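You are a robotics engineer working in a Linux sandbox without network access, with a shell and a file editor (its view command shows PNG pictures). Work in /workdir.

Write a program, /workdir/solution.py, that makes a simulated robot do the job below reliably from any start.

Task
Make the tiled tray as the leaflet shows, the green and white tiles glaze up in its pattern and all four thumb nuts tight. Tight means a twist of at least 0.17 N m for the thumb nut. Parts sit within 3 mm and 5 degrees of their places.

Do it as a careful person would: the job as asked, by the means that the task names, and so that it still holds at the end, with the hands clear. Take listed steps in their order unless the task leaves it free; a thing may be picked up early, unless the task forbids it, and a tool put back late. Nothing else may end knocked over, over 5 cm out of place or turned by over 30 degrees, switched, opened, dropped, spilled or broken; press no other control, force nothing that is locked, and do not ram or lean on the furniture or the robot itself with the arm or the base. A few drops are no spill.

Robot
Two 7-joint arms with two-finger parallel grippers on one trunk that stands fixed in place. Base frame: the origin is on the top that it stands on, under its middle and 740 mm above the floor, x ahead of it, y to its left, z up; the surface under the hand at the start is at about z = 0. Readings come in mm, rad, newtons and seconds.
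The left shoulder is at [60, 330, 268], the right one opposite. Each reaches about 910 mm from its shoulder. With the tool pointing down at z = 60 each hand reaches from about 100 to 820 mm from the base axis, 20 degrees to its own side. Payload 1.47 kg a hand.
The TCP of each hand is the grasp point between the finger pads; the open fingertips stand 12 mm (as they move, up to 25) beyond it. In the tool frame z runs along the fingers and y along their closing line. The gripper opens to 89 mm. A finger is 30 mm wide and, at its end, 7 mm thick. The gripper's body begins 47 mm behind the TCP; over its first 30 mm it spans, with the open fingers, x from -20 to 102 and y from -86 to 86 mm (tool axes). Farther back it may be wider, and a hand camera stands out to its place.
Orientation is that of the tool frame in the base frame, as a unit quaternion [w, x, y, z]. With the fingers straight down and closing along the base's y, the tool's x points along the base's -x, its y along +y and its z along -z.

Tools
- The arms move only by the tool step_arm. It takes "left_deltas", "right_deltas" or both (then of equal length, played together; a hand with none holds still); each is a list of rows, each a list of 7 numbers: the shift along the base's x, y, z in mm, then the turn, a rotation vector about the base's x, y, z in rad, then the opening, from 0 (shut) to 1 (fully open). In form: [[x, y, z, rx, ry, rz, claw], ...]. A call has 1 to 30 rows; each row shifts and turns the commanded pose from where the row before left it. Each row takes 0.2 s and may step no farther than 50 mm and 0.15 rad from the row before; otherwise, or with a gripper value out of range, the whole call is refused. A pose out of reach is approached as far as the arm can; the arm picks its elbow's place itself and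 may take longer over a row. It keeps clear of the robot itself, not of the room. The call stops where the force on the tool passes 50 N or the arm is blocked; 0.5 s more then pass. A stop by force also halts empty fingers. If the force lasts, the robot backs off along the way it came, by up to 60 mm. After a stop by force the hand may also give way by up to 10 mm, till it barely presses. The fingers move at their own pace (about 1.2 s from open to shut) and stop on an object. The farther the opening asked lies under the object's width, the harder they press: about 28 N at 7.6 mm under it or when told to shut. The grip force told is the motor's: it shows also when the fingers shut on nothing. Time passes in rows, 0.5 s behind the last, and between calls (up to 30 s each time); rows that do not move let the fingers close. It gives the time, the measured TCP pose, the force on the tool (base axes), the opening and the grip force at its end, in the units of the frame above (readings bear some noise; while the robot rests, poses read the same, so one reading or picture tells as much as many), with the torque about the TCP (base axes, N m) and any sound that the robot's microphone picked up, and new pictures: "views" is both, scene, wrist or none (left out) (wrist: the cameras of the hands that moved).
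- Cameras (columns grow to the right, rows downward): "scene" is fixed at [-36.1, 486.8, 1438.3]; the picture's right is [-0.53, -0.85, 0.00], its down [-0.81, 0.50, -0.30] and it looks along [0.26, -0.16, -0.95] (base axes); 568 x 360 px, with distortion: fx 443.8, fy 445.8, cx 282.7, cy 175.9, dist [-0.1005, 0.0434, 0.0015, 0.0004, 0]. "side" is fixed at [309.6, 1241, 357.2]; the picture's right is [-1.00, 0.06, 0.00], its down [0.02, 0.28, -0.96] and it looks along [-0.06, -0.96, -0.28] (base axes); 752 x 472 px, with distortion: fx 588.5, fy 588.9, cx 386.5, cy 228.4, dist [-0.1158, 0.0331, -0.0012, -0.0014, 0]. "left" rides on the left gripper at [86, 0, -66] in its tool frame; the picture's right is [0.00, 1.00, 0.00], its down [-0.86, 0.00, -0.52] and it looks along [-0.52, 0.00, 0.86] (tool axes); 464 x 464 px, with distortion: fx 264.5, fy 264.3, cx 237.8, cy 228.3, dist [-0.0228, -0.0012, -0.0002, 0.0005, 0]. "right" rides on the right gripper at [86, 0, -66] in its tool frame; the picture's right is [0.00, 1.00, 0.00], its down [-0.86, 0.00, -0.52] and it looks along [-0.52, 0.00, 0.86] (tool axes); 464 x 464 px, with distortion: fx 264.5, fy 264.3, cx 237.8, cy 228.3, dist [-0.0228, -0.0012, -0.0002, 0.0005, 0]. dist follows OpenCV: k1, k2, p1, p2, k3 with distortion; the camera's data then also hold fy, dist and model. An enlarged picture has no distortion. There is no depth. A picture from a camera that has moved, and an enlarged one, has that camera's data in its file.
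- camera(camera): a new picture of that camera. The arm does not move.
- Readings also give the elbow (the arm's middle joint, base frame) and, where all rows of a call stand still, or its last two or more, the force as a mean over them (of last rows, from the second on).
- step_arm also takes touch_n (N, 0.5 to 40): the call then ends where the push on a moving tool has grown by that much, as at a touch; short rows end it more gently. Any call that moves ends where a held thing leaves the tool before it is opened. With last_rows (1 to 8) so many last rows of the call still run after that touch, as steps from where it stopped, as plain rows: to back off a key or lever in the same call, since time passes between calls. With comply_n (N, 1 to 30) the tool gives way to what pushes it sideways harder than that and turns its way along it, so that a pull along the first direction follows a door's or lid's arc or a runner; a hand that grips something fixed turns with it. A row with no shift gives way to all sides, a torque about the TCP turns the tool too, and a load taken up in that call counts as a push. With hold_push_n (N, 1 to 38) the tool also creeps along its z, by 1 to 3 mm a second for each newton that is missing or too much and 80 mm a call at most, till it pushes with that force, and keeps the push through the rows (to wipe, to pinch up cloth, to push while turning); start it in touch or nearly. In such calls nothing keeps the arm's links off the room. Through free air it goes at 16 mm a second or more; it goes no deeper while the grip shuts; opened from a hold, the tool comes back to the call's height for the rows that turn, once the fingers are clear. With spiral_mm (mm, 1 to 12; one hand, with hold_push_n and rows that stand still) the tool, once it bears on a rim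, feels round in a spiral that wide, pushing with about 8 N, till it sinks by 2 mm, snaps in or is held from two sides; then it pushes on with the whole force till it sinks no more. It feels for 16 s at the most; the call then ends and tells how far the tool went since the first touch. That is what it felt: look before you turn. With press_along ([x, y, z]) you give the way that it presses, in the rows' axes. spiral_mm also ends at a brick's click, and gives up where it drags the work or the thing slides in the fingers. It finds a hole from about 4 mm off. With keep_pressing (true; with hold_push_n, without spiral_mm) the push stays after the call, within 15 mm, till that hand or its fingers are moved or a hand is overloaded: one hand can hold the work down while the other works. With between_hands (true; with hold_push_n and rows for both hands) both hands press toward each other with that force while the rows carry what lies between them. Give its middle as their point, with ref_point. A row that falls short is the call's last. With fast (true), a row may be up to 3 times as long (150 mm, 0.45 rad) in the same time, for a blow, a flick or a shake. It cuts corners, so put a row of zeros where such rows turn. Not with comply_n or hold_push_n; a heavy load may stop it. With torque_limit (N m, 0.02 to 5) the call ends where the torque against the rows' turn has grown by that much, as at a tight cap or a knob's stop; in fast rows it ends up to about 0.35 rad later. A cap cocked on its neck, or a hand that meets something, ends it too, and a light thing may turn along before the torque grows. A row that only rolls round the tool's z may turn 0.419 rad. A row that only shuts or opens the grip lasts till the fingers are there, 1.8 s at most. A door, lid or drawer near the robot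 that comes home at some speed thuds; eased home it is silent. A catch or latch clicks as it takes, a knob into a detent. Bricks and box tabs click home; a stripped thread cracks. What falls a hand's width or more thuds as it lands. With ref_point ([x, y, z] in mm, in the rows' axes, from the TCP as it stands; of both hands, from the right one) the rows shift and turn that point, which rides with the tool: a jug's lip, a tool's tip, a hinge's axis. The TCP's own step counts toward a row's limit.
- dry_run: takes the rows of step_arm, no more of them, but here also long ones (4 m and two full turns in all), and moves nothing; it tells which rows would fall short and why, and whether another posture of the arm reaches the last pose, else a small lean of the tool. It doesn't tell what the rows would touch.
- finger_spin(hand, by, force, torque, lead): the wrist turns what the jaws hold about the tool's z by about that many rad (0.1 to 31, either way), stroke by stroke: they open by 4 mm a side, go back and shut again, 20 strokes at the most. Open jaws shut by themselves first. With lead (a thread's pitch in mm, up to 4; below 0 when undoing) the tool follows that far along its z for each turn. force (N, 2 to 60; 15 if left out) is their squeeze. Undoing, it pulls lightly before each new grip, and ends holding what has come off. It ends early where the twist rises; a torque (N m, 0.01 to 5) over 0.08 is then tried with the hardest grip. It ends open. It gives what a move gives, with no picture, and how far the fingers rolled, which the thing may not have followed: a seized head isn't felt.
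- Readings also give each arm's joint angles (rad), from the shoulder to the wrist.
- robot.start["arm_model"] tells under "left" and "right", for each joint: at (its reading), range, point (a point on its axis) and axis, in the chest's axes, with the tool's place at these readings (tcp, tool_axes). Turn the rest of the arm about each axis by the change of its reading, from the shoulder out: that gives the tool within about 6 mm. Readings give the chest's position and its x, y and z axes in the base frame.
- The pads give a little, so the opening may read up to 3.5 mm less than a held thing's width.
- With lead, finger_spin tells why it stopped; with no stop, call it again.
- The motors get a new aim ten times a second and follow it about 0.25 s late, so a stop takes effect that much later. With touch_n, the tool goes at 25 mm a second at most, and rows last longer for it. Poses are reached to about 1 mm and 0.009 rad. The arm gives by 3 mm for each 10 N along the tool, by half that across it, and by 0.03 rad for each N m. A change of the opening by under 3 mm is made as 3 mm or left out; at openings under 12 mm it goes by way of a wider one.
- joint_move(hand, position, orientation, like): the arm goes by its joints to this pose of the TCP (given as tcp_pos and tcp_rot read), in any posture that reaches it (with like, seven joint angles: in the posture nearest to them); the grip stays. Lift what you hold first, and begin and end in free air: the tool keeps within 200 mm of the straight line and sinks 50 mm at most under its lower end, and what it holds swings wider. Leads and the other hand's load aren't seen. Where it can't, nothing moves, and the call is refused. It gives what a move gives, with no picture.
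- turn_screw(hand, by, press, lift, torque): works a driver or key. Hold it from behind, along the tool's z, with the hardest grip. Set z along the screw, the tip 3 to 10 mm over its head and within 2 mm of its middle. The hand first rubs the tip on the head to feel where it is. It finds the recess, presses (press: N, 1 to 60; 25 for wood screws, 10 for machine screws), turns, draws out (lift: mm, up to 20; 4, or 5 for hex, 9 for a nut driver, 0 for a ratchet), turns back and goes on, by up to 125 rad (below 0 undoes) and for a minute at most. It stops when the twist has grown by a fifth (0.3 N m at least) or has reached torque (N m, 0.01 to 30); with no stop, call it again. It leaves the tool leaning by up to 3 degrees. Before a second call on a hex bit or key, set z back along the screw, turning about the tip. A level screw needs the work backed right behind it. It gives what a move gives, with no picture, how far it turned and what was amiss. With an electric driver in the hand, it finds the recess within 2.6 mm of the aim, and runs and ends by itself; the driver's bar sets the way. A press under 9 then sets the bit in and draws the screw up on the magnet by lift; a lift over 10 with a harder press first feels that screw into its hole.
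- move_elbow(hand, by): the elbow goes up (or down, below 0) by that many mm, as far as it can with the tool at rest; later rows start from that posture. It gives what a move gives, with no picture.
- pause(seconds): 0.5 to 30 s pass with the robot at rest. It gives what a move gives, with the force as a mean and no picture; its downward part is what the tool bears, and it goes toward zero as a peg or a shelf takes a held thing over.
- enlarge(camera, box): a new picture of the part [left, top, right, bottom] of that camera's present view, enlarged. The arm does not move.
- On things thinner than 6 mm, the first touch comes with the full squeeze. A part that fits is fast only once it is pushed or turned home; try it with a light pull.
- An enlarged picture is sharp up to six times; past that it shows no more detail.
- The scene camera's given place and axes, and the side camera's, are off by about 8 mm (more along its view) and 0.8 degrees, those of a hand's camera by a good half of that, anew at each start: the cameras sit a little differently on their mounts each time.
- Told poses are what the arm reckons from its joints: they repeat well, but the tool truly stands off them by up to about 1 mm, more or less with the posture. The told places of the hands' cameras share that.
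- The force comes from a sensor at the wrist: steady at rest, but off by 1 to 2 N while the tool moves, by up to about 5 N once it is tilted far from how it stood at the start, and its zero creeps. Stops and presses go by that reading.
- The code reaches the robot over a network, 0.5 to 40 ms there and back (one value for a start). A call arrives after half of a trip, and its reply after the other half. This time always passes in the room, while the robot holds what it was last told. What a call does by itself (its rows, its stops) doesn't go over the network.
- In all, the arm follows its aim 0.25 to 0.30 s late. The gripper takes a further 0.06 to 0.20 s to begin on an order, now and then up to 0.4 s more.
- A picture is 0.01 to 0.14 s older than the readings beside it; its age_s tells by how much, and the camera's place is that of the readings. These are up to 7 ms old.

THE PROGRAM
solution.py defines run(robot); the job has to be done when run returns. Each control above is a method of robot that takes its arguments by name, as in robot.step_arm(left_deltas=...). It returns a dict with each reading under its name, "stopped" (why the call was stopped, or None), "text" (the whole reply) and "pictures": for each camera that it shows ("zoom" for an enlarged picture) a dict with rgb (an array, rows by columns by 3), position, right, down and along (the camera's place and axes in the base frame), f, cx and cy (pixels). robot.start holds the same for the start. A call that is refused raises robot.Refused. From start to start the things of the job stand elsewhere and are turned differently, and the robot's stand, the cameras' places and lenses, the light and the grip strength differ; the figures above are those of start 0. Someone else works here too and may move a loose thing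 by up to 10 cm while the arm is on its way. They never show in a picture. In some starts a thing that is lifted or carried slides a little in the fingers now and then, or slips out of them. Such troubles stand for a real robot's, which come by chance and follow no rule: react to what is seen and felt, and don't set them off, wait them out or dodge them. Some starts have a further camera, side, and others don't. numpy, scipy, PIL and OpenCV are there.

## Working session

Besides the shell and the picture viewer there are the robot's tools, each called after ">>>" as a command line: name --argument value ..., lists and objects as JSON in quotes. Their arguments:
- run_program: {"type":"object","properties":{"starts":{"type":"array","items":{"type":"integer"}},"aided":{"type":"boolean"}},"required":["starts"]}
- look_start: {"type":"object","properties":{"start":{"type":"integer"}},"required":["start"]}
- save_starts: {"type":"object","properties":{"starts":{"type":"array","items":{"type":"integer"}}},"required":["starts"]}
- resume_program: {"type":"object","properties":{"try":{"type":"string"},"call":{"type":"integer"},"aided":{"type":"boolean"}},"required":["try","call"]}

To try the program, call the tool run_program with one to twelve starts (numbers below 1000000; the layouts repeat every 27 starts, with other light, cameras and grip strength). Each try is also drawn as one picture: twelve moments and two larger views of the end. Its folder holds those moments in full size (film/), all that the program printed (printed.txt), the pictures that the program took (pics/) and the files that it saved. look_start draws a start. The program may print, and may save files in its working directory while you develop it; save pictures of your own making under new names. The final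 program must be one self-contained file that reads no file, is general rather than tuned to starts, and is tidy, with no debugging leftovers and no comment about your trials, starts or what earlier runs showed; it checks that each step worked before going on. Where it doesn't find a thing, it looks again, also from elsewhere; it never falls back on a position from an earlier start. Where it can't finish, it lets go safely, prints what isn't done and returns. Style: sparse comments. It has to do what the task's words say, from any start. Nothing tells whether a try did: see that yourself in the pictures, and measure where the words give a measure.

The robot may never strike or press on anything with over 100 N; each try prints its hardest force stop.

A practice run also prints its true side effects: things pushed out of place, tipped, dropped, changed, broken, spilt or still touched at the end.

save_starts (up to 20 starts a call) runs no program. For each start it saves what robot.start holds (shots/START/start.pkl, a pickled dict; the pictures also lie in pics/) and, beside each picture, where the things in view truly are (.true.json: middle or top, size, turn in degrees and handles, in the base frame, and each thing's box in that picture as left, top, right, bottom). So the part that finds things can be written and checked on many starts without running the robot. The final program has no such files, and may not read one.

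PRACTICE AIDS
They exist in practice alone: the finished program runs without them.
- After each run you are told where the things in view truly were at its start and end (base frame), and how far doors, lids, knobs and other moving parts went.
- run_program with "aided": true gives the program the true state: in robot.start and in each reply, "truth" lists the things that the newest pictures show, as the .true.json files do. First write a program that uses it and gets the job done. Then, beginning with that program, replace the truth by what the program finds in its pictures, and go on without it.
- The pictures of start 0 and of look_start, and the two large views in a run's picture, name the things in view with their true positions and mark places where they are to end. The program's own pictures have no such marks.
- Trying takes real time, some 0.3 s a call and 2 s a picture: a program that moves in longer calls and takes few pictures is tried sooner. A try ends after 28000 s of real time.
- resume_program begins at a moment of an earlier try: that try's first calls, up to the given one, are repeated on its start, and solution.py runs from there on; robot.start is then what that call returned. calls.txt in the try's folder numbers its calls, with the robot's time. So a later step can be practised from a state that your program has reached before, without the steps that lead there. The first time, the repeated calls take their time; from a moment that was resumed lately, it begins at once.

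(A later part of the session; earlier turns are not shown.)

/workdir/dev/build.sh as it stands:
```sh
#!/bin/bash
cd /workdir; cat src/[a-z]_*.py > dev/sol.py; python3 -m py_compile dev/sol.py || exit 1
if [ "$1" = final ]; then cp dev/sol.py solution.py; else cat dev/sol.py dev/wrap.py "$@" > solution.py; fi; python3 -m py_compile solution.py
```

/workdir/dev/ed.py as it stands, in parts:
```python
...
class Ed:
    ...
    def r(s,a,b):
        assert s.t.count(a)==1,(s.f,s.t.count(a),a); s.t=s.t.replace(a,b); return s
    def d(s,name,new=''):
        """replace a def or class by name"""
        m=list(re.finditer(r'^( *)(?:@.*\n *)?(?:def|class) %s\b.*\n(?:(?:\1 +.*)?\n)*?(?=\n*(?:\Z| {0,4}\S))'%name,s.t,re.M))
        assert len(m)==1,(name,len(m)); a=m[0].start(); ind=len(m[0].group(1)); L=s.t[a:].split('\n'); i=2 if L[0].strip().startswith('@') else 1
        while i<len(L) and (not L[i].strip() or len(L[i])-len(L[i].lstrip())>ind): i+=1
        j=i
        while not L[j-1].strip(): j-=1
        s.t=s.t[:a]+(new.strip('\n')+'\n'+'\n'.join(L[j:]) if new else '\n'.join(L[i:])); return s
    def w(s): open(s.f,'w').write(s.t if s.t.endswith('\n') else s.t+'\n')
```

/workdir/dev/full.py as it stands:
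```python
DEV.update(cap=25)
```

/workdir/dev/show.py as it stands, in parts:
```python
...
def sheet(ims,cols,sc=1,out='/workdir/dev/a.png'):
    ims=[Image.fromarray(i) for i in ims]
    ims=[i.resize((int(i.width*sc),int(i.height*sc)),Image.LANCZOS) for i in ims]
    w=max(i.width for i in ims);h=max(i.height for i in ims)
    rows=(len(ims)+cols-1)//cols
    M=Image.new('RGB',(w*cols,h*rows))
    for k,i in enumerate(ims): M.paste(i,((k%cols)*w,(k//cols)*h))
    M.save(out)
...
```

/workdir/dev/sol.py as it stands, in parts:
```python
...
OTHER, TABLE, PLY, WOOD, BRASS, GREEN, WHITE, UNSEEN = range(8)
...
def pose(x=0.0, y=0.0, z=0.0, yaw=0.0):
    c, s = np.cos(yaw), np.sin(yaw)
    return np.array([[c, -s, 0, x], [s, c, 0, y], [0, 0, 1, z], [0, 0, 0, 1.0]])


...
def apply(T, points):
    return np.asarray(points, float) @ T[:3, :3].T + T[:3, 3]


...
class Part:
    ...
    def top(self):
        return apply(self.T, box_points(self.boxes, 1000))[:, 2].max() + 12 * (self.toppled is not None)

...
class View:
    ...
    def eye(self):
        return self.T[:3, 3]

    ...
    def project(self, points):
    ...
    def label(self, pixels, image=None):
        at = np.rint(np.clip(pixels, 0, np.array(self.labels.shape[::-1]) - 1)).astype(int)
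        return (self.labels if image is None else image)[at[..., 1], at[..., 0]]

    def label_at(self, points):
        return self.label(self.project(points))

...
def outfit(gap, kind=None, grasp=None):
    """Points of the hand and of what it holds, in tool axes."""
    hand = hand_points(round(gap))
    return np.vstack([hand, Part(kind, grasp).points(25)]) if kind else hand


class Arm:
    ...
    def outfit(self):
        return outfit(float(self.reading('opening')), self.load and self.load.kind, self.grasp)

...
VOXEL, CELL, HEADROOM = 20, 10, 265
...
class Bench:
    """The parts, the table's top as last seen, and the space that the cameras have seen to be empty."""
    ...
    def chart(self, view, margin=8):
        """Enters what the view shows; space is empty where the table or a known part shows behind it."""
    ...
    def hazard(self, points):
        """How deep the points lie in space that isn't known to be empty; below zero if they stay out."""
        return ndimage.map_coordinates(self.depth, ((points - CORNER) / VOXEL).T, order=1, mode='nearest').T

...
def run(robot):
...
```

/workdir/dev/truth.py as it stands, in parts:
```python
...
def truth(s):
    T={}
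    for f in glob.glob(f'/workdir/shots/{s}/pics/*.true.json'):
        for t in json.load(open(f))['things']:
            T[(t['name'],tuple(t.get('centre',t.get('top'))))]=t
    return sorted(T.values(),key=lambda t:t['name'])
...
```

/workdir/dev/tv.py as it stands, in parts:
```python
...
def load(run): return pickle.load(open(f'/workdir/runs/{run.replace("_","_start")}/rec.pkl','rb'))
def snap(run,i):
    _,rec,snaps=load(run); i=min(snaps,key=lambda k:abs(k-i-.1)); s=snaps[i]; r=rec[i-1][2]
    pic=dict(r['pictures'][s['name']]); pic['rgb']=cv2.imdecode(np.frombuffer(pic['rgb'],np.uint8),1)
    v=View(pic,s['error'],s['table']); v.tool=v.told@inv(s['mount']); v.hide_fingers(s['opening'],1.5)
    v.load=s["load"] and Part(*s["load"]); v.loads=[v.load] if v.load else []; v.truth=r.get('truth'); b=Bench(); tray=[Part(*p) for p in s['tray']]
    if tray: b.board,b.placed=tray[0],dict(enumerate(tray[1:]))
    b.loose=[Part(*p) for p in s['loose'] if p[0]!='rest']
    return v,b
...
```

```bash
cd /workdir; sed -n 1,330p src/a_vision.py
```

```text
"""Assembles the tiled tray: long rails, white tiles, green tiles, short rails, thumb nuts.

Lengths are in mm, angles in rad, poses are 4x4 matrices in the base frame.
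A part's frame has x along its length and its origin in the middle of its underside.
"""
import itertools
import time
from collections import namedtuple
from contextlib import suppress
from functools import lru_cache

import cv2
import numpy as np
from numpy.linalg import inv, norm
from scipy import ndimage
from scipy.spatial.distance import cdist
from scipy.spatial.transform import Rotation

PI = np.pi
RING = np.array([[np.cos(a), np.sin(a), 0] for a in np.arange(48) * PI / 24])

# ---------------------------------------------------------------- the kit

BOARD_TOP, RAIL_TOP, STUD_TOP, REST_TOP = 10, 30, 37, 12
STUDS = [(u, v) for u in (-111, 111) for v in (-86, 86)]
NUT_RADIUS, NUT_HEIGHT, NUT_BORE, COLLAR_RADIUS, COLLAR_HEIGHT = 10.8, 16, 3.1, 6.5, 4
BOXES = {
    'board': [(-120, -95, 0, 120, 95, BOARD_TOP)]
             + [(u - 3, v - 3, 0, u + 3, v + 3, STUD_TOP) for u, v in STUDS],
    'long rail': [(-120, -9, 0, 120, 9, 10), (-101.5, -9, 0, 101.5, 9, 20)],
    'short rail': [(-95, -9, 10, 95, 9, 20), (-76.5, -9, 0, 76.5, 9, 20)],
    'white tile': [(-50, -24.5, 0, 50, 24.5, 9)],
    'green tile': [(-50, -24.5, 0, 50, 24.5, 9)],
    'thumb nut': [(-11, -6, 0, 11, 6, NUT_HEIGHT), (-6, -11, 0, 6, 11, NUT_HEIGHT)],
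}
KIT = {'long rail': 2, 'short rail': 2, 'white tile': 2, 'green tile': 4, 'thumb nut': 4}
FINGERTIPS = {'long rail': 6, 'short rail': 11, 'white tile': 2, 'green tile': 2, 'thumb nut': 6}
GLIMPSED, SURVEYED, EXAMINED = range(3)
OTHER, TABLE, PLY, WOOD, BRASS, GREEN, WHITE, UNSEEN = range(8)
MATERIAL = {'board': PLY, 'long rail': WOOD, 'short rail': WOOD,
            'white tile': WHITE, 'green tile': GREEN, 'thumb nut': BRASS}
ROUNDING = {PLY: 0.6, WOOD: 0.6, WHITE: 1.2, GREEN: 1.2, BRASS: 1.3}


# ---------------------------------------------------------------- geometry

def pose(x=0.0, y=0.0, z=0.0, yaw=0.0):
    c, s = np.cos(yaw), np.sin(yaw)
    return np.array([[c, -s, 0, x], [s, c, 0, y], [0, 0, 1, z], [0, 0, 0, 1.0]])


def twist(six):
    T = np.eye(4)
    T[:3, :3] = cv2.Rodrigues(np.array(six[3:6], float))[0]
    T[:3, 3] = six[:3]
    return T


def tipped(about_x=0.0, about_y=0.0):
    return twist([0, 0, 0, about_x, 0, 0]) @ twist([0, 0, 0, 0, about_y, 0])


def apply(T, points):
    return np.asarray(points, float) @ T[:3, :3].T + T[:3, 3]


def yaw_of(T):
    return np.arctan2(-T[0, 1], T[1, 1])


def wrap(angle, period=2 * PI):
    return (angle + period / 2) % period - period / 2


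def unit(vectors):
    return vectors / np.maximum(norm(vectors, axis=-1, keepdims=True), 1e-9)


def cheapest(options):
    return min(options, key=lambda option: option[0])


def best(options):
    return max(options, key=lambda option: option[0])


def difference(a, b):
    """Shift and rotation vector, in base axes, that lead from pose a to pose b."""
    turn = Rotation.from_matrix(b[:3, :3] @ a[:3, :3].T).as_rotvec()
    return np.r_[b[:3, 3] - a[:3, 3], turn]


def apart(a, b):
    return norm(difference(a, b) * [1, 1, 1, 100, 100, 100])


def advanced(T, six):
    out = twist(six)
    out[:3, :3] = out[:3, :3] @ T[:3, :3]
    out[:3, 3] += T[:3, 3]
    return out


def between(a, b, step, turn):
    """Poses at even steps from just after a up to b."""
    six = difference(a, b)
    count = int(max(norm(six[:3]) / step, norm(six[3:]) / turn)) + 1
    return [advanced(a, six * (i + 1) / count) for i in range(count)]


def box_points(boxes, step):
    """Points that fill the boxes, their corners included."""
    grids = [np.meshgrid(*[np.linspace(b[i], b[i + 3], int((b[i + 3] - b[i]) / step) + 2) for i in range(3)])
             for b in boxes]
    return np.vstack([np.stack(grid, -1).reshape(-1, 3) for grid in grids])


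def tip_reach(opening):
    """How far the fingertips stand beyond the TCP; the fingers swing on links."""
    return np.sqrt(55 ** 2 - (opening / 2 - 8.9) ** 2) - 29.6


def finger_boxes(opening):
    y, z = opening / 2, tip_reach(opening)
    one = [(-15, y, z - 8, 15, y + 7, z), (-16, y, z - 42, 16, y + 13, z - 8),
           (-19, y + 2, z - 60, 19, y + 27, z - 38), (-19, min(y + 2, 14), -72, 19, y + 42, z - 54)]
    return np.array(one + [(a, -e, c, d, -b, f) for a, b, c, d, e, f in one])


def box_distance(boxes, points):
    """Signed distance of points from a body made of boxes."""
    d = np.maximum(boxes[:, :3] - points[..., None, :], points[..., None, :] - boxes[:, 3:])
    return (norm(np.maximum(d, 0), axis=-1) + np.minimum(d.max(-1), 0)).min(-1)


class Part:
    """A part that has toppled is kept as an upright one in its place, with toppled as its true z axis."""

    def __init__(self, kind, T, inlaid=False):
        self.kind, self.T, self.material, self.is_tile = kind, T, MATERIAL[kind], 'tile' in kind
        self.trust, self.inlaid, self.toppled, self.clutter = GLIMPSED, inlaid, None, np.zeros((0, 3))
        self.boxes = np.array(BOXES[kind], float)
        self.body = self.boxes[:1] if kind == 'board' else self.boxes
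        self.size = self.body[:, 3:].max(0) - self.body[:, :3].min(0)

    @property
    def centre(self):
        return apply(self.T, [0, 0, self.size[2] / 2])

    @property
    def top(self):
        return apply(self.T, box_points(self.boxes, 1000))[:, 2].max() + 12 * (self.toppled is not None)

    def points(self, step):
        return apply(self.T, box_points(self.body, step))

    def distance(self, points):
        return box_distance(self.boxes, apply(inv(self.T), points))

    def hit(self, eye, points):
        """Where the rays from the eye enter the part: 1 at the points, inf for a miss."""
        back = inv(self.T)
        origin = apply(back, eye)
        ray = (apply(back, points) - origin)[:, None] + 1e-9
        a, b = (self.boxes[:, :3] - origin) / ray, (self.boxes[:, 3:] - origin) / ray
        near, far = np.minimum(a, b).max(-1), np.maximum(a, b).min(-1)
        return np.where(near < far, near, np.inf).min(-1)

    def outline(self, eye):
        """Points of the silhouette (of an inlaid tile, of its top) in the part's frame, with tangents and normals."""
        eye, r = apply(inv(self.T), eye), ROUNDING[self.material]
        rows = []
        if self.material == BRASS:
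            for radius, z, side in ((COLLAR_RADIUS, 0, -1), (NUT_RADIUS, COLLAR_HEIGHT, -1), (NUT_RADIUS, NUT_HEIGHT, 1)):
                p = RING * (radius - r) + [0, 0, z - side * r]
                on = (((eye - p) * RING).sum(1) > 0) != (side * (eye[2] - z) > 0)
                if radius < NUT_RADIUS:
                    on &= norm((p * (eye[2] - COLLAR_HEIGHT) + eye * COLLAR_HEIGHT)[:, :2], axis=1) > NUT_RADIUS * abs(eye[2])
                rows.append(np.c_[p, np.cross([0, 0, 1], RING), RING + [0, 0, side]][on])
            for out, z in itertools.product(unit(np.cross([[0, 0, 1], [0, 0, -1]], eye)), range(7, 14)):
                rows.append(np.r_[out[:2] * (NUT_RADIUS - r), z, 0, 0, 1, out])
        else:
            for box, (a, b, c) in itertools.product(self.body, ((0, 1, 2), (1, 0, 2), (2, 0, 1))):
                ends, n = {-1: box[:3] + r, 1: box[3:] - r}, int(5 + (box[a + 3] - box[a]) / 5)
                for sb, sc in itertools.product((-1, 1), repeat=2):
                    faces_b, faces_c = sb * (eye[b] - ends[sb][b]) > 0, sc * (eye[c] - ends[sc][c]) > 0
                    if (faces_c and c == 2) if self.inlaid else faces_b != faces_c:
                        edge = np.zeros((n, 9))
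                        edge[:, a] = np.linspace(ends[-1][a] + 1.5, ends[1][a] - 1.5, n)
                        edge[:, [b, c, 3 + a, 6 + b, 6 + c]] = ends[sb][b], ends[sc][c], 1, sb, sc * (not faces_c)
                        rows.append(edge[1::3] if a == 2 else edge)
        p, tangent, away = np.split(np.vstack(rows), 3, axis=1)
        out = unit(np.cross(tangent, p - eye))
        out *= np.sign((out * away).sum(1, keepdims=True))
        return p + r * out, tangent, out


def size_of(kind):
    return Part(kind, pose()).size


def bore_outline(top):
    return RING[::2] * NUT_BORE + [0, 0, NUT_HEIGHT * top], np.cross([0, 0, 1], RING[::2]), -RING[::2]


# ---------------------------------------------------------------- pictures

def chroma(rgb):
    """Log ratios red to green and green to blue, and log brightness."""
    log = np.log(rgb + 8)
    return np.stack([log[..., 0] - log[..., 1], log[..., 1] - log[..., 2], log[..., 1]], -1)


def table_colour(colours, last):
    a, b, light = np.moveaxis(colours, -1, 0)
    if last is None:
        pink = (a > 0.08) & (a < 0.45) & (abs(b) < 0.2) & (a - b > 0.05)
    else:
        pink = np.hypot(a - last[0], b - last[1]) < 0.08
    pink &= light > 4.2
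    if pink.mean() > 0.08:
        return np.median(colours[pink], 0)
    return np.array([0.23, 0.03, 5.0]) if last is None else last


def materials(colours):
    """The material of each pixel, from its colour relative to the table's."""
    a, b, light = np.moveaxis(colours, -1, 0)
    return np.select(
        [(a < -0.33) & (b > 0.02),
         (b > 0.57) | ((b > 0.46) & (a < -0.02)),
         (b > 0.13) & (a < 0.3) & (a > 0.22 * b - 0.07),
         (b > 0.13) & (a < 0.3),
         (a < -0.125) & (light > -0.25),
         (abs(a) < 0.125) & (b > -0.13) & (light > -1.1)],
        [GREEN, BRASS, WOOD, PLY, WHITE, TABLE], OTHER).astype(np.uint8)


def camera_pose(picture):
    u, _, v = np.linalg.svd(np.array([picture[k] for k in ('right', 'down', 'along')], float).T)
    T = pose(*picture['position'])
    T[:3, :3] = u @ v
    return T


class View:
    def __init__(self, picture, error=np.eye(4), table=None):
        self.told = camera_pose(picture)
        self.T = self.told @ error
        self.focal = np.array([picture['f'], picture.get('fy', picture['f'])])
        self.middle = np.array([picture['cx'], picture['cy']]) - 0.5
        self.lens = picture.get('dist', np.zeros(5))
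        self.rgb = cv2.GaussianBlur(np.asarray(picture['rgb'], np.float32), (0, 0), 0.6)
        colours = chroma(self.rgb)
        self.table = table_colour(colours, table)
        self.labels = materials(colours - self.table)
        self.labels[[0, 1, -2, -1]] = self.labels[:, [0, 1, -2, -1]] = UNSEEN
        self.tool, self.loads = None, []

    @property
    def eye(self):
        return self.T[:3, 3]

    def paint(self, image, T, boxes, value):
        corners = self.project(apply(T, box_points(boxes, 1000)))
        cv2.fillConvexPoly(image, cv2.convexHull(corners.round().astype(np.int32)), value)

    def hide_fingers(self, opening, margin):
        for box in finger_boxes(opening):
            self.paint(self.labels, self.tool, [box + np.repeat([-margin, margin], 3)], UNSEEN)

    def project(self, points):
        q = (np.asarray(points) - self.eye) @ self.T[:3, :3]
        depth = np.maximum(q[..., 2], 1.0)
        x, y = q[..., 0] / depth, q[..., 1] / depth
        r2 = np.minimum(x * x + y * y, 2.5)
        k1, k2, p1, p2, k3 = self.lens
        gain = 1 + r2 * (k1 + r2 * (k2 + r2 * k3)) + 2 * (p1 * y.clip(-2, 2) + p2 * x.clip(-2, 2))
        return np.stack([x * gain + p2 * r2, y * gain + p1 * r2], -1) * self.focal + self.middle

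    def label(self, pixels, image=None):
        at = np.rint(np.clip(pixels, 0, np.array(self.labels.shape[::-1]) - 1)).astype(int)
        return (self.labels if image is None else image)[at[..., 1], at[..., 0]]

    def label_at(self, points):
        return self.label(self.project(points))

    def covered(self, parts, margin):
        """The pixels that show one of the parts, taken that much wider."""
        mask = np.zeros_like(self.labels)
        for part in parts:
            self.paint(mask, part.T, part.boxes + np.array([-1, -1, 0, 1, 1, 0]) * margin, 1)
        return mask


def likeness(labels, material):
    """1 where the labels show that material, less for those that it is mistaken for."""
    table = np.zeros(UNSEEN + 1)
    table[material] = 1
    for other, value in {BRASS: {WOOD: 0.8, PLY: 0.75}, WOOD: {BRASS: 0.8, PLY: 0.4},
                         PLY: {WOOD: 0.6, BRASS: 0.6, WHITE: 0.5}, GREEN: {WHITE: 0.3}}.get(material, {}).items():
        table[other] = value
    return table[labels]


# ---------------------------------------------------------------- fitting shapes to edges

Edges = namedtuple('Edges', 'view points pixels normals found weights tangents share')
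Fit = namedtuple('Fit', 'support share spread agreement')


def find_edges(view, part, others, reach):
    """Looks across the part's visible silhouette, reach mm to either side, for its edge."""
    local, tangent, out = part.outline(view.eye)
    rim = len(local)
    facing = unit(view.eye - part.centre) @ part.T[:3, 2]
    if part.material == BRASS and reach < 4 and norm(part.centre - view.eye) < 230 and abs(facing) > 0.55:
        local, tangent, out = (np.vstack(pair) for pair in zip((local, tangent, out), bore_outline(facing > 0)))
    points, beside = apply(part.T, local), apply(part.T, local + 0.9 * out)
    pixels = view.project(points)
    along = unit(view.project(apply(part.T, local + 0.2 * tangent)) - pixels)
    normals = np.c_[-along[:, 1], along[:, 0]]
    scale = ((view.project(beside) - pixels) * normals).sum(1) / 0.9
    normals *= np.sign(scale)[:, None]
    visible = (view.label(pixels + 3 * normals) != UNSEEN) & (view.label(pixels - 3 * normals) != UNSEEN)
    outermost = np.isinf(part.hit(view.eye, beside)) | (part.material == BRASS)
    real = outermost | part.inlaid
    for other in others:
        if other is not part:
            visible &= other.hit(view.eye, 2 * points - beside) > 0.997
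```

```bash
cd /workdir; cat dev/truth.py | head -20; cat dev/show.py; for r in runs/02[78]* runs/03[12]*; do [ -f $r/rec.pkl ] && echo -n "$(basename $r | sed s/start//) "; done; echo; sed -n 330,567p src/a_vision.py
```

```text
import json,glob
def truth(s):
    T={}
    for f in glob.glob(f'/workdir/shots/{s}/pics/*.true.json'):
        for t in json.load(open(f))['things']:
            T[(t['name'],tuple(t.get('centre',t.get('top'))))]=t
    return sorted(T.values(),key=lambda t:t['name'])
if __name__=='__main__':
    sizes={}
    for s in range(27):
        T=truth(s)
        print(s,' '.join(f"{''.join(w[0] for w in t['name'].split())}({t['centre'][0]:.0f},{t['centre'][1]:.0f},{t['yaw']:.0f}{'' if not t['tilt'] else ' T'+str(t['tilt'])})" for t in T if t['name']!='tile rest'))
        for t in T: sizes.setdefault((t['name'],tuple(t['size']),tuple(t['foot_top_z'])),set()).add(s)
    for k,v in sorted(sizes.items()): print(k,v)
import sys,pickle,numpy as np,cv2
from PIL import Image
def sheet(ims,cols,sc=1,out='/workdir/dev/a.png'):
    ims=[Image.fromarray(i) for i in ims]
    ims=[i.resize((int(i.width*sc),int(i.height*sc)),Image.LANCZOS) for i in ims]
    w=max(i.width for i in ims);h=max(i.height for i in ims)
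    rows=(len(ims)+cols-1)//cols
    M=Image.new('RGB',(w*cols,h*rows))
    for k,i in enumerate(ims): M.paste(i,((k%cols)*w,(k//cols)*h))
    M.save(out)
if __name__=='__main__':
    L=pickle.load(open(sys.argv[1],'rb'))
    cols,sc=int(sys.argv[2]),float(sys.argv[3])
    ims=[]
    for a in sys.argv[4:]:
        for i in (range(*map(int,a.split(':'))) if ':' in a else [int(a)]):
            if i>=len(L): break
            im=L[i]['rgb'].copy(); cv2.putText(im,f"{i} {L[i]['tag']}",(3,15),0,0.5,(0,0,255),1); ims.append(im)
    sheet(ims,cols,sc)
027_108 027_109 027_111 027_112 027_113 027_114 027_116 027_117 027_119 027_125 027_131 027_134 028_110 028_115 028_118 028_120 028_121 028_122 028_123 028_124 028_126 028_127 028_133 028_144 031_128 031_129 031_130 031_132 031_135 031_141 031_148 031_171 032_130 032_137 032_138 032_140 032_141 032_142 032_145 032_149 032_151 032_171 
            visible &= other.hit(view.eye, 2 * points - beside) > 0.997
            if other.material == part.material:
                visible &= (other.hit(view.eye, beside) > 1.25) & (other.distance(points) > 4.5)
    keep = visible & real
    points, pixels, along, normals = points[keep], pixels[keep], along[keep], normals[keep]
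    share = keep.sum() / max(real.sum(), 1)
    if not keep.any():
        return Edges(view, points, pixels, normals, keep[keep], scale[keep], tangent[keep], share)

    bore = np.flatnonzero(keep) >= rim
    span = np.clip(reach * abs(scale[keep]), 2.5, 60)[:, None]
    offsets = np.arange(-int(2 * span.max()) - 10, int(2 * span.max()) + 11) / 2
    line = pixels[:, None] + offsets[:, None] * normals[:, None]
    profile = sum(cv2.remap(view.rgb, (line + k * along[:, None]).astype(np.float32), None, cv2.INTER_LINEAR,
                            borderMode=cv2.BORDER_REPLICATE) for k in (-1, 0, 1)) / 3
    labels = view.label(line)
    like = likeness(labels, part.material)
    like[bore] = profile[bore, :, 1] > 0.55 * profile[bore, :, 1].max(1, keepdims=True)
    like = ndimage.uniform_filter1d(like, 7, axis=1)
    inner, outer = like[:, 5:-15], like[:, 15:-5]
    colours = chroma(profile) * [1.5, 1.5, 0.8]
    if part.material == GREEN:  # as dark as the joints between tiles, so only its hue tells it from them
        profile = colours = profile @ [[-0.0125], [0.025], [-0.0125]]
    step = norm(colours[:, 7:-13] - colours[:, 13:-7], axis=2)
    offsets = offsets[10:-10]
    score = step / (step + 0.3) * (0.15 + inner) * (1.15 - outer) * (1 - 0.4 * (offsets / span) ** 2)
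    hidden = ndimage.maximum_filter1d(labels, 9, axis=1)[:, 10:-10] == UNSEEN
    score[(abs(offsets) > span) | hidden] = 0
    peak, rows = score.argmax(1), np.arange(len(points))

    window = profile[rows[:, None], peak[:, None] + np.arange(5, 16)]
    slope = np.einsum('ijk,ik->ij', np.diff(window, axis=1), window[:, -1] - window[:, 0]).clip(0) ** 2
    fine = slope @ (np.arange(10) / 2 - 2.25) / np.maximum(slope.sum(1), 1e-6)
    found = (score[rows, peak] > 0.07) & (step[rows, peak] > 0.1)
    weights = np.where(points[:, 2] > part.centre[2], 1.0, 0.4) * np.where(outermost[keep], 1.0, 0.25)
    return Edges(view, points, pixels + (offsets[peak] + fine)[:, None] * normals, normals,
                 found, weights, tangent[keep], share)


def misfit(edges, motion=np.eye(4)):
    return np.concatenate([((e.view.project(apply(motion, e.points)) - e.pixels) * e.normals).sum(1)
                           for e in edges])


def solve(residual, x, sigma, edges, reach):
    """Robust Gauss-Newton with a prior around zero; gives x and its covariance."""
    trust = np.concatenate([e.found * e.weights for e in edges])
    prior = np.diag(1 / sigma ** 2)
    for scale in np.geomspace(max(2 * reach, 1), max(reach / 4, 0.6), 4):
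        r = residual(x)
        jacobian = np.stack([(residual(x + d) - r) / 1e-5 for d in np.eye(len(x)) * 1e-5], 1)
        step = np.zeros(len(x))
        for _ in range(4):
            weighted = jacobian.T * trust / (1 + ((r + jacobian @ step) / (2 * scale)) ** 2) ** 2
            covariance = inv(weighted @ jacobian + prior)
            step = -covariance @ (weighted @ r + prior @ x)
        x = x + step
    return x, covariance


def reaches(first):
    return [r for r in (24, 12, 6, 3) if r <= first] + [1.2, 1.2]


def fit(views, parts, others, sigma, reach):
    """Moves the parts as one body onto their edges; sigma is its freedom in the first part's axes."""
    frame = parts[0].T @ pose(z=parts[0].size[2] / 2)
    back, before = inv(frame), [p.T for p in parts]
    x, sigma = np.zeros(6), np.array(sigma, float)
    for r in reaches(reach):
        undo = frame @ inv(twist(x)) @ back
        edges = [find_edges(v, p, [*parts, *others, *v.loads], r) for v in views for p in parts]
        x, covariance = solve(lambda y: misfit(edges, frame @ twist(y) @ back @ undo), x, sigma, edges, r)
        for p, T in zip(parts, before):
            p.T = frame @ twist(x) @ back @ T
    slack = np.concatenate([np.maximum(1.3, 0.6 * e.view.focal[0] / norm(e.points - e.view.eye, axis=1))
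                            for e in edges])
    off = np.where(np.concatenate([e.found for e in edges]), abs(misfit(edges, frame @ twist(x) @ back @ undo)) / slack, 9)
    tangents = abs(np.vstack([e.tangents for e in edges]))
    groups = [tangents[:, 0] > 0.7, tangents[:, 1] > 0.7] if len(parts) == 1 else [tangents[:, 2] < 0.7]
    weights = np.concatenate([e.weights for e in edges])
    support = min([np.average(off[g] < 1, weights=weights[g]) for g in groups if g.sum() > 3], default=0.0)
    return Fit(support, np.mean([e.share for e in edges]), np.sqrt(covariance.diagonal()[:2].max()),
               weights @ np.exp(-off ** 2 / 2) / max(weights.sum(), 1))


def fit_mount(views, board, play):
    """Finds how a hand camera truly sits on its mount, from views of the board, whose place has that much play.

    The tool stands off its told pose too: by a tilt that all the views share, and by a little more in each.
    """
    sigma = np.r_[[8] * 3, [0.012] * 3, play, play, play / 150, 0.005, 0.005, ([0.25] * 3 + [0.0012] * 3) * len(views)]
    start, x = board.T, 0 * sigma

    def place(y):
        for v, own in zip(views, y[11:].reshape(-1, 6)):
            v.T = advanced(v.tool, own + [0, 0, 0, y[9], y[10], 0]) @ inv(v.tool) @ v.told @ twist(y)
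        return start @ pose(y[6], y[7], 0, y[8])

    for r in [24] + reaches(24):
        undo = inv(board.T)
        edges = [find_edges(v, board, [], r) for v in views]
        edges = [e._replace(weights=e.points[:, 2] > BOARD_TOP - 2) for e in edges]  # the foot is lost in shadow
        x, _ = solve(lambda y: misfit(edges, place(y) @ undo), x, sigma, edges, r)
        board.T = place(x)
    close = [(e.found & (abs(misfit([e], board.T @ undo)) < 1.5))[e.weights] for e in edges]
    return twist(x), min(good.sum() / max(len(good), 30) for good in close)


def colour_match(view, part, others):
    """How well the part's inside has its colour, and how much of its surroundings is table."""
    grid = box_points([np.r_[-0.36 * part.size[:2], 0, 0.36 * part.size[:2], 0]], 6)
    points = apply(part.T, grid + [0, 0, part.size[2] * 0.7])
    labels = view.label_at(points)
    seen = labels != UNSEEN
    for other in others:
        if other is not part:
            seen &= other.hit(view.eye, points) > 0.98
    local, _, out = part.outline(view.eye)
    around = view.label_at(apply(part.T, local + 7 * out))
    inside = likeness(labels[seen], part.material).sum() / max(seen.sum(), 1)
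    return inside, np.sum(around == TABLE) / max(np.sum(around != UNSEEN), 1)


def flat(z_play=0.5):
    return [15, 15, z_play, 0.002, 0.002, 0.2]


def blobs(view, labels, heights, step=2.0):
    """Rectangles (pose, length, width) round the places that show those labels at all the heights."""
    radius = min(1.5 * view.eye[2], 520)
    axis = np.arange(-radius, radius, step)
    x, y = np.meshgrid(axis + view.eye[0], axis + view.eye[1])
    mask = np.all([np.isin(view.label_at(np.dstack([x, y, 0 * x + z])), labels) for z in heights], 0)
    mask = cv2.morphologyEx(ndimage.binary_fill_holes(mask).astype(np.uint8), cv2.MORPH_OPEN, np.ones((3, 3)))
    for contour in cv2.findContours(mask, cv2.RETR_EXTERNAL, cv2.CHAIN_APPROX_NONE)[0]:
        (cx, cy), (a, b), angle = cv2.minAreaRect(contour)
        yaw = np.radians(angle if a > b else angle + 90)
        yield pose(x[0, 0] + cx * step, y[0, 0] + cy * step, 0, yaw), (max(a, b) + 1) * step, (min(a, b) + 1) * step


def candidates(view):
    for T, length, width in blobs(view, (WOOD, BRASS), (5, 10, 15)):
        if 150 < length < 275 and 10 < width < 38:
            yield [Part(kind, T) for kind in ('long rail', 'short rail')]
    for T, length, width in blobs(view, (WOOD, BRASS, PLY), (9,)):
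        if length < 48 and 16 < width < 32:
            yield [Part('thumb nut', T)]
    for kind in ('white tile', 'green tile'):
        for T, length, width in blobs(view, (MATERIAL[kind],), (REST_TOP + 4, REST_TOP + 8)):
            if 80 < length < 122 and 36 < width < 68:
                yield [Part(kind, T @ pose(z=REST_TOP))]


def fit_lying(view, part, others):
    """Fits a part in the plane that it lies in; a tile's rounded edges make its size a poor guide to its height."""
    before, height = part.T, part.centre[2]
    result = fit([view], [part], others, flat(6 if part.is_tile else 0.5), 6)
    ray = part.centre - view.eye
    part.T = pose(*ray * (height - part.centre[2]) / ray[2]) @ part.T
    part.T = advanced(before, difference(before, part.T) * [1, 1, 0, 0, 0, 1])
    return result


def discover(view, known):
    """Parts that lie flat in the picture and aren't among the known ones."""
    new = []
    for options in candidates(view):
        if any(p.distance(options[0].centre) < 6 for p in known + new):
            continue
        rated = []
        for part in options:
            result = fit_lying(view, part, known)
            inside, on_table = colour_match(view, part, known)
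            ends = view.label_at(apply(part.T, [[side * (part.size[0] / 2 + 4), 0, 9] for side in (-1, 1)]))
            whole = result.share > 0.7 and result.spread < 3 and UNSEEN not in ends
            if whole and result.support > 0.7 and inside > 0.72 and on_table > 0.4:
                rated.append((result.support + inside, part))
        if rated:
            new.append(best(rated)[1])
    return new


def plane(near, radius, step, z):
    return np.mgrid[-radius:radius + 1:step, -radius:radius + 1:step, :1].transpose(1, 2, 3, 0)[:, :, 0] + [*near[:2], z]


def match(grid, inside, outside, kind, yaws, band):
    """The pose on the grid that has the most of one image inside the part and of the other in a band round it."""
    step = round(grid[1, 0, 0] - grid[0, 0, 0])
    n = int((norm(size_of(kind)[:2]) / 2 + band) / step)
    patch, matches = plane((0, 0), n * step, step, 9.5), []
    for yaw in yaws:
        distance = Part(kind, pose(yaw=yaw)).distance(patch)
        score = sum(cv2.filter2D(image.astype(np.float32), -1, mask / mask.sum(), borderType=cv2.BORDER_CONSTANT)
                    for image, mask in ((inside, distance < 1), (outside, (distance > 3) & (distance < band))))
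        row, column = np.unravel_index(score.argmax(), score.shape)
        matches.append((score.max(), pose(*grid[row, column], yaw)))
    return best(matches)


def recognise(views, guess, known):
    """Tries each way in which a fallen part can come to rest; gives the best one's agreement and the part."""
    middle = pose(z=10 if guess.material == BRASS else guess.size[2] / 2)
    if guess.material == BRASS:
        ways = [(pose(yaw=yaw) @ tipped(0, tilt), (0.02 + 0.2 * np.sin(tilt), 0.02))
                for tilt, yaw in [(0, 0), (PI, 0), *itertools.product((0.87, PI / 2), np.arange(8) * PI / 4)]]
    elif guess.material == WOOD:
        ways = [(tipped(roll), (0.02, 0.1)) for roll in np.arange(4) * PI / 2]
    else:
        ways = [(tipped(*tilt), (0.1, 0.1)) for tilt in [(0, 0), (0.7, 0), (-0.7, 0), *0.25 * RING[::12, :2]]]
    trials = []
    for way, play in ways:
        part = Part(guess.kind, guess.T @ middle @ way @ inv(middle))
        for reach in (12 if part.is_tile else 6, 3):
            result = fit(views, [part], known, [15, 15, 15, *play, 0.1], reach)
        colour = np.median([colour_match(view, part, known)[0] for view in views])
        trials.append((result.agreement - max(0.7 - colour, 0), part))
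    return best(trials)


def stand_in(part):
    """Poses a fallen part like an upright one that the fingers would take at the same spot."""
    T, up = part.T, part.T[:3, 2]
    roll, (x, y, z) = np.arctan2(T[2, 1], T[2, 2]), apply(T, [0, 0, 10])
    if part.material == BRASS:
        if up[2] < 0.85:
            part.T, part.toppled = pose(x, y, z - (9 if up[2] > -0.7 else 7), np.arctan2(up[1], up[0])), up
    elif part.material == WOOD:
        part.T = T @ pose(z=10) @ tipped(-roll) @ pose(z=-10)
        if z < 13:
            part.T = pose(x, y, 0, yaw_of(part.T))
        if abs(roll) > PI / 4:
            part.T, part.toppled = part.T @ pose(z=12.7 - FINGERTIPS[part.kind]), up
    elif abs(roll) > 0.12:
        heel, low_edge = max(min(abs(roll), 0.25), abs(roll) - 0.45), pose(0, -np.copysign(24.5, roll), 9)
        part.T = T @ low_edge @ tipped(np.copysign(heel, roll) - roll) @ inv(low_edge) @ pose(z=11 * heel - 1)
        part.toppled = up
```

```bash
cd /workdir/dev; cat > t41.py <<'E'
from tv import *
import sol
from multiprocessing import Pool
cv2.setNumThreads(1)
def sheetpts(t):
    T=pose(*t['centre'][:2],0,np.radians(t['yaw']))
    return apply(T,[[x,-96+141*s,265*s] for x in np.linspace(-205,205,12) for s in np.linspace(.15,.98,8)])
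def go(run):
    from truth import truth
    st,rec,snaps=load(run); L=[t for t in truth(int(run[4:])%27) if t['name']=='leaflet']
    if not L: return run+' none'
    P=sheetpts(L[0]); B=Bench(); out=[]; keys=[k for k in sorted(snaps) if not snaps[k]['load']]
    if run=='032_140': keys=[k for k in keys if k<433]
    worst=0; keys=keys[:int(sys.argv[1])]
    for n,i in enumerate(keys):
        v,b=snap(run,i); B.board,B.placed,B.loose=b.board,b.placed,b.loose; B.chart(v)
        h=B.hazard(P)
        if h.min()<worst-8: worst=h.min(); out.append('%d:%.0f'%(i,worst))
    return '%s n%d min %.0f p10 %.0f p50 %.0f  %s'%(run,len(keys),h.min(),*np.percentile(h,[10,50]),' '.join(out))
if __name__=='__main__':
    with Pool(2) as p:
        for s in p.imap(go,sys.argv[2:]): print(s,flush=True)
E
time python3 t41.py 150 032_140 027_108 027_109 027_111 027_112 027_113 027_114 027_116 027_117 028_110 028_115 028_118
```

```text
032_140 n122 min -45 p10 -12 p50 -0  274:-17 288:-33 290:-43
027_108 none
027_109 none
027_111 n72 min -12 p10 -0 p50 15  55:-12
027_112 none
027_113 n76 min -11 p10 -3 p50 2  39:-11
027_114 none
027_116 n66 min -12 p10 0 p50 18  18:-11
027_117 n24 min -7 p10 0 p50 13  
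028_110 n64 min -7 p10 0 p50 28  
028_115 none
028_118 none
real	0m12.389s
user	0m20.381s
sys	0m1.171s
```

```bash
cd /workdir/dev; python3 truth.py | grep -o "^[0-9]* \| l([^)]*)" | tr -d '\n' | cut -c1-900; python3 tv.py 4 0.7 032_140:274n 274ln 288n 288ln 027_111:55n 55ln 027_116:18n 18ln
```

```text
0 1 2  l(645,364,-91)3  l(623,277,-91)4 5  l(563,243,-88)6 7 8  l(623,-31,-130)9  l(421,314,-12)10 11 12 13  l(668,-146,-88)14 15  l(679,7,-125)16 17  l(661,138,-81)18  l(658,174,-87)19  l(648,-43,-86)20  l(623,242,-92)21 22 23 24  l(601,233,-90)25 26 
```

View /workdir/dev/a.png

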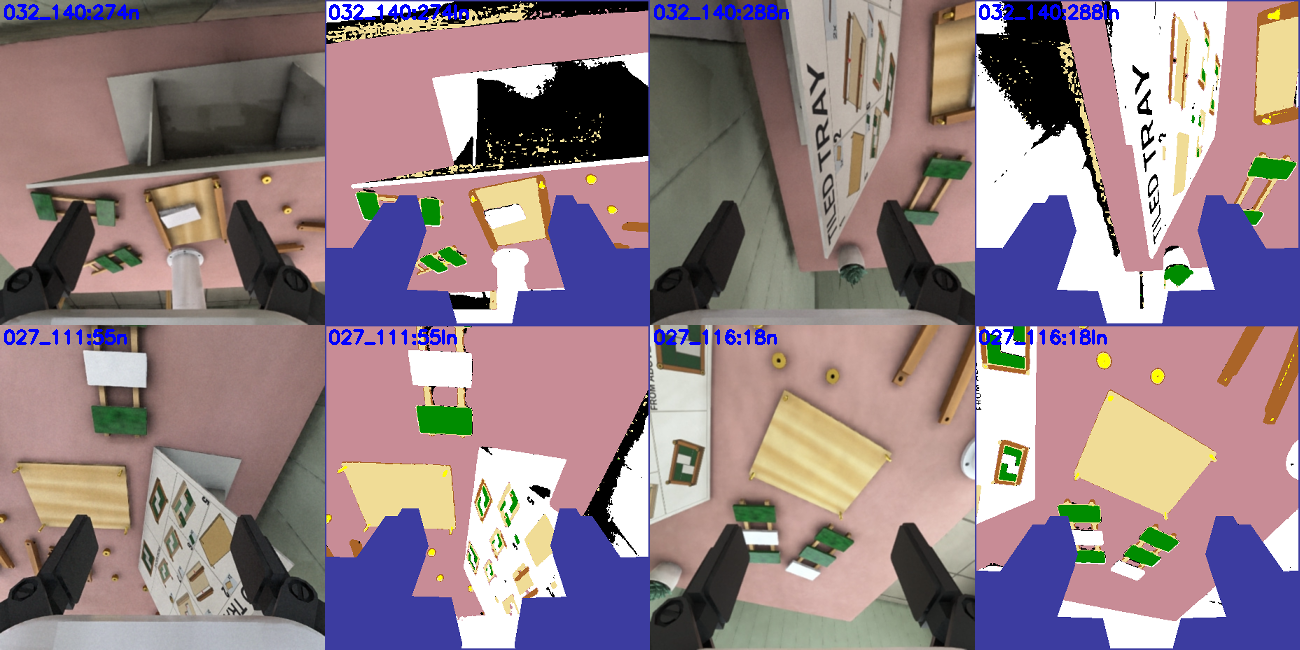

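```bash
cd /workdir; cp dev/sol.py dev/sol_old.py; cat dev/ed.py; cat > /tmp/e.py <<'E'
import sys; sys.path.insert(0,'/workdir/dev'); from ed import Ed
Ed('c').d('chart','''    def chart(self, view, margin=8):
        """Enters what the view shows of the table's top and of the space over it."""
        labels, slant = view.label_at(self.cells), norm((self.cells - view.eye)[..., :2], axis=-1) / view.eye[2]
        hidden = (wider_than(labels == WHITE, 80) | wider_than(labels != TABLE, 150)) & ~np.isin(labels, (TABLE, PLY))
        np.copyto(self.seen, labels, where=(labels != UNSEEN) & ~hidden & (slant < np.where(self.seen == UNSEEN, 2.2, 1.2)))
        regions, _ = ndimage.label(opened(self.seen == TABLE, 4))
        large = (np.bincount(regions.ravel()) > 80)[regions] & (regions > 0)
        if large.any():
            hull = cv2.convexHull(np.argwhere(large | self.top)[:, ::-1].astype(np.int32))
            self.top = cv2.fillConvexPoly(np.zeros_like(self.seen), hull, 1) > 0

        berth = view.label(view.project(self.voxels), ndimage.distance_transform_edt(self.open_sight(view, margin)))
        self.empty |= berth * norm(self.voxels - view.eye, axis=-1) / view.focal[0] > VOXEL / 2
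        empty = (self.empty | (self.voxels[..., 2] > HEADROOM)) & self.top[::2, ::2, None]
        self.depth = VOXEL * np.where(empty, 0.25 - ndimage.distance_transform_edt(empty),
                                      ndimage.distance_transform_edt(~empty) - 0.75)

    def open_sight(self, view, margin):
        """The pixels that show the table or a known part; a thin pale thing hides them only if it joins a large one."""
        covered = view.covered(self.parts, margin) > 0
        pale = opened(np.isin(view.labels, (WHITE, OTHER)), 3)
        screened = ndimage.binary_propagation(opened(pale & ~covered, 17), mask=pale)
        clear = ~opened(~opened(view.labels == TABLE, 5) & ~covered, 11)
        return clear & ~screened & (view.labels != UNSEEN)
''').r('''def wider_than(''','''def opened(mask, width):
    return ndimage.grey_opening(mask, size=(width, width))


def wider_than(''').w()
E
python3 /tmp/e.py; dev/build.sh dev/full.py; cd dev; cat > t41.py <<'E'
from tv import *
import sol, sol_old
from multiprocessing import Pool
cv2.setNumThreads(1)
def sheetpts(t):
    T=pose(*t['centre'][:2],0,np.radians(t['yaw']))
    return apply(T,[[x,-96+141*s,265*s] for x in np.linspace(-205,205,12) for s in np.linspace(.15,.98,8)])
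def go(run):
    from truth import truth
    st,rec,snaps=load(run); L=[t for t in truth(int(run[4:])%27) if t['name']=='leaflet']
    Bs=[sol_old.Bench(),Bench()]; keys=sorted([*snaps]+[i for i,(n,k,r) in enumerate(rec,1) if k.get('camera')=='scene'])
    if run=='032_140': keys=[k for k in keys if k<433]
    H=[]; tt=[0,0]
    for i in keys[:int(sys.argv[1])]:
        if i not in snaps:
            pic=dict(rec[i-1][2]['pictures']['scene']); pic['rgb']=cv2.imdecode(np.frombuffer(pic['rgb'],np.uint8),1)
            for B in Bs: B.chart(View(pic),20)
            continue
        v,b=snap(run,i)
        if i>20: H.append([B.hazard(apply(v.tool,outfit(snaps[i]['opening']))-[0,0,60*(v.tool[2,3]<120)]).max() for B in Bs])
        if v.load: continue
        for j,B in enumerate(Bs): t=time.time(); B.board,B.placed,B.loose=b.board,b.placed,b.loose; B.chart(v); tt[j]+=time.time()-t
    H=np.array(H); near=H.max(1)>-25; s=''
    if L: s=' '.join(str(np.percentile(B.hazard(sheetpts(L[0])),[0,10,50]).round()) for B in Bs)
    return '%s %s t%.0f/%.0f >-10: %s diff %s'%(run,s,*tt,(H>-10).sum(0),np.percentile(np.diff(H[near]),[0,50,100]).round() if near.any() else '')
if __name__=='__main__':
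    with Pool(2) as p:
        for s in p.imap(go,sys.argv[2:]): print(s,flush=True)
E
time python3 t41.py 170 032_140 027_108 027_109 027_111 027_112 027_113 027_114 027_116 027_117 027_119 027_125 027_131 027_134 028_110 028_115 028_118 028_120 028_121 028_122 028_123 028_124 028_126 028_127 028_133 028_144
```

```text
import re
class Ed:
    def __init__(s,f): s.f=f if '/' in f else __import__('glob').glob(f'/workdir/src/{f}_*.py')[0]; s.t=open(s.f).read()
    def r(s,a,b):
        assert s.t.count(a)==1,(s.f,s.t.count(a),a); s.t=s.t.replace(a,b); return s
    def d(s,name,new=''):
        """replace a def or class by name"""
        m=list(re.finditer(r'^( *)(?:@.*\n *)?(?:def|class) %s\b.*\n(?:(?:\1 +.*)?\n)*?(?=\n*(?:\Z| {0,4}\S))'%name,s.t,re.M))
        assert len(m)==1,(name,len(m)); a=m[0].start(); ind=len(m[0].group(1)); L=s.t[a:].split('\n'); i=2 if L[0].strip().startswith('@') else 1
        while i<len(L) and (not L[i].strip() or len(L[i])-len(L[i].lstrip())>ind): i+=1
        j=i
        while not L[j-1].strip(): j-=1
        s.t=s.t[:a]+(new.strip('\n')+'\n'+'\n'.join(L[j:]) if new else '\n'.join(L[i:])); return s
    def w(s): open(s.f,'w').write(s.t if s.t.endswith('\n') else s.t+'\n')
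032_140 [-45. -18.  -2.] [-20.  -7.   2.] t4/6 >-10: [10 15] diff [ -5.  11. 102.]
027_108  t2/4 >-10: [2 8] diff [ 2. 15. 44.]
027_109  t4/5 >-10: [3 6] diff [-3.  9. 29.]
027_111 [-18.  -1.  15.] [-8. -5. 21.] t2/3 >-10: [ 2 40] diff [ -5.  37. 123.]
027_112  t2/4 >-10: [ 7 13] diff [-3.  8. 71.]
027_113 [-17.  -5.   2.] [-7. -5.  7.] t2/4 >-10: [3 6] diff [-3. 25. 81.]
027_114  t2/3 >-10: [ 7 41] diff [-5. 52. 93.]
027_116 [-12.   0.  17.] [-8. -5. 27.] t2/3 >-10: [2 7] diff [-5. 13. 32.]
027_117 [-7.  0. 13.] [-7. -5. 14.] t1/1 >-10: [2 2] diff [-5. -5. -5.]
027_119  t3/4 >-10: [ 6 11] diff [-4.  7. 30.]
027_125 [-11.  -0.  25.] [-9. -5. 27.] t2/3 >-10: [ 1 28] diff [  3.  61. 112.]
027_131  t3/4 >-10: [ 3 16] diff [-4. 23. 86.]
027_134  t2/3 >-10: [ 3 33] diff [  1.  70. 126.]
028_110 [-7.  0. 18.] [-5. -5. 27.] t2/3 >-10: [ 8 31] diff [-5. 39. 75.]
028_115  t3/4 >-10: [4 8] diff [ -5.  15. 125.]
028_118  t2/3 >-10: [4 6] diff [-5. 10. 86.]
028_120  t2/4 >-10: [ 4 11] diff [-5.  9. 84.]
028_121 [-15.  -2.  16.] [-8. -5. 26.] t2/3 >-10: [ 5 24] diff [-0. 45. 92.]
028_122  t2/3 >-10: [ 1 18] diff [  3.  58. 103.]
028_123 [-7.  0. 20.] [-5. -5. 27.] t3/4 >-10: [2 6] diff [-4.  8. 17.]
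028_124  t3/4 >-10: [ 1 38] diff [ -5.  70. 141.]
028_126 [-11.   0.  19.] [-9. -5. 25.] t3/4 >-10: [ 3 10] diff [ -2.  22. 108.]
028_127 [-10.  -2.  25.] [-5. -5. 27.] t3/4 >-10: [ 4 38] diff [-5. 46. 90.]
028_133  t3/4 >-10: [6 9] diff [ -4.  10. 148.]
028_144 [-46. -12.  10.] [-10.  -5.  15.] t3/4 >-10: [3 7] diff [-0. 12. 56.]
real	1m44.395s
user	3m16.379s
sys	0m6.090s
```

```bash
cd /workdir/dev; cat > t42.py <<'E'
from tv import *
import sol_old
run=sys.argv[1]; st,rec,snaps=load(run); Bs=[sol_old.Bench(),Bench()]; ims=[]
for i in sorted(snaps)[:30]:
    v,b=snap(run,i)
    if v.load: continue
    for B in Bs: B.board,B.placed,B.loose=b.board,b.placed,b.loose; B.chart(v)
    if i in sorted(snaps)[3:27:4]:
        im=v.rgb.astype(np.uint8); im[~B.open_sight(v,8),2]=255; ims.append(im)
for B in Bs: ims.append(cv2.resize(np.dstack([(B.depth[:,:,k]*3+128).clip(0,255) for k in (1,5,9)]).astype(np.uint8),(464,340),interpolation=0))
sheet(ims,4,.7)
E
python3 t42.py 028_124
```

```text
(no output)
```

View /workdir/dev/a.png

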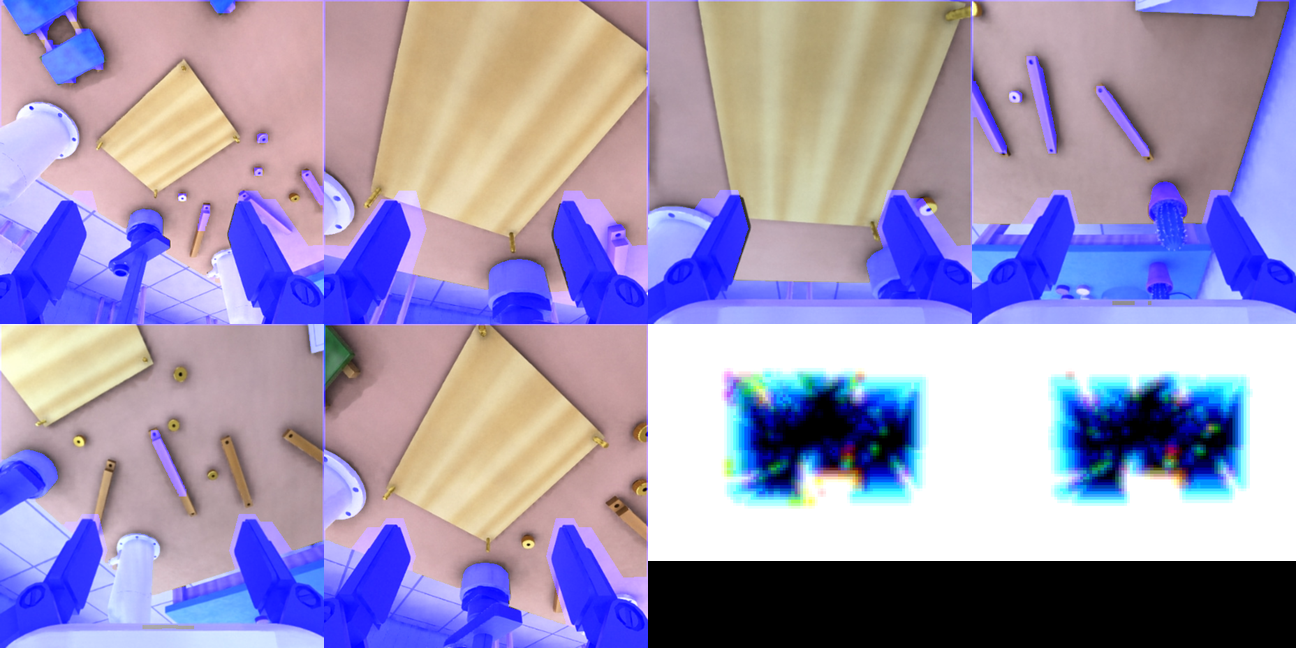

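```bash
cd /workdir/dev; cat > t42.py <<'E'
from tv import *
import sol_old
run=sys.argv[1]; st,rec,snaps=load(run); Bs=[sol_old.Bench(),Bench()]; ims=[]
for i in sorted([*snaps]+[i for i,(n,k,r) in enumerate(rec,1) if k.get('camera')=='scene'])[:int(sys.argv[2])]:
    if i not in snaps:
        pic=dict(rec[i-1][2]['pictures']['scene']); pic['rgb']=cv2.imdecode(np.frombuffer(pic['rgb'],np.uint8),1); v=View(pic)
        for B in Bs: B.chart(v,20)
        im=v.rgb.astype(np.uint8); im[~B.open_sight(v,20),2]=255; ims.append(im)
        continue
    v,b=snap(run,i); P=apply(v.tool,outfit(snaps[i]['opening']))-[0,0,60*(v.tool[2,3]<120)]; h=[B.hazard(P) for B in Bs]
    if h[1].max()>h[0].max()+25 and h[1].max()>-20: print(i,v.tool[:3,3],P[h[1].argmax()],h[0].max().round(),h[1].max().round())
    if v.load: continue
    for B in Bs: B.board,B.placed,B.loose=b.board,b.placed,b.loose; B.chart(v)
ims=ims[-1:]
for B in Bs: ims.append(cv2.resize(np.dstack([(B.depth[:,:,k]*3+128).clip(0,255) for k in (1,5,9)]).astype(np.uint8),(464,340),interpolation=0))
sheet(ims,3,.8)
E
python3 t42.py 028_124 50
```

```text
34 [216.67 142.72 104.83] [179.04 185.5  245.39] -83.0 2.0
36 [231.93 136.13 104.81] [173.68 129.65 244.9 ] -75.0 -13.0
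59 [228.32 162.45 170.16] [212.11 145.74 242.26] -57.0 4.0
70 [242.68 153.44 170.19] [219.19 154.18 242.22] -66.0 5.0
79 [276.98  83.46  96.79] [243.63 130.27 237.21] -143.0 -20.0
91 [244.88 141.56 169.63] [227.21 156.68 241.74] -95.0 1.0
103 [283.86 195.7   95.31] [242.81 153.03 235.22] -83.0 -13.0
109 [268.5  226.7   41.54] [226.96 183.41 261.31] -63.0 -11.0
116 [244.07 150.12 170.52] [216.51 174.4  242.77] -72.0 5.0
132 [196.03 101.43  35.32] [243.9  137.66 255.08] -101.0 -19.0
138 [240.85 156.69 169.55] [219.79 181.05 241.51] -63.0 5.0
164 [231.09 168.07  84.6 ] [183.01 133.48 224.5 ] -79.0 -18.0
170 [254.19 186.12  35.55] [207.04 150.35 255.49] -81.0 -0.0
174 [223.37 123.6  169.25] [210.9  143.18 241.38] -91.0 4.0
184 [244.69 143.14 169.86] [226.61 158.09 241.9 ] -94.0 2.0
```

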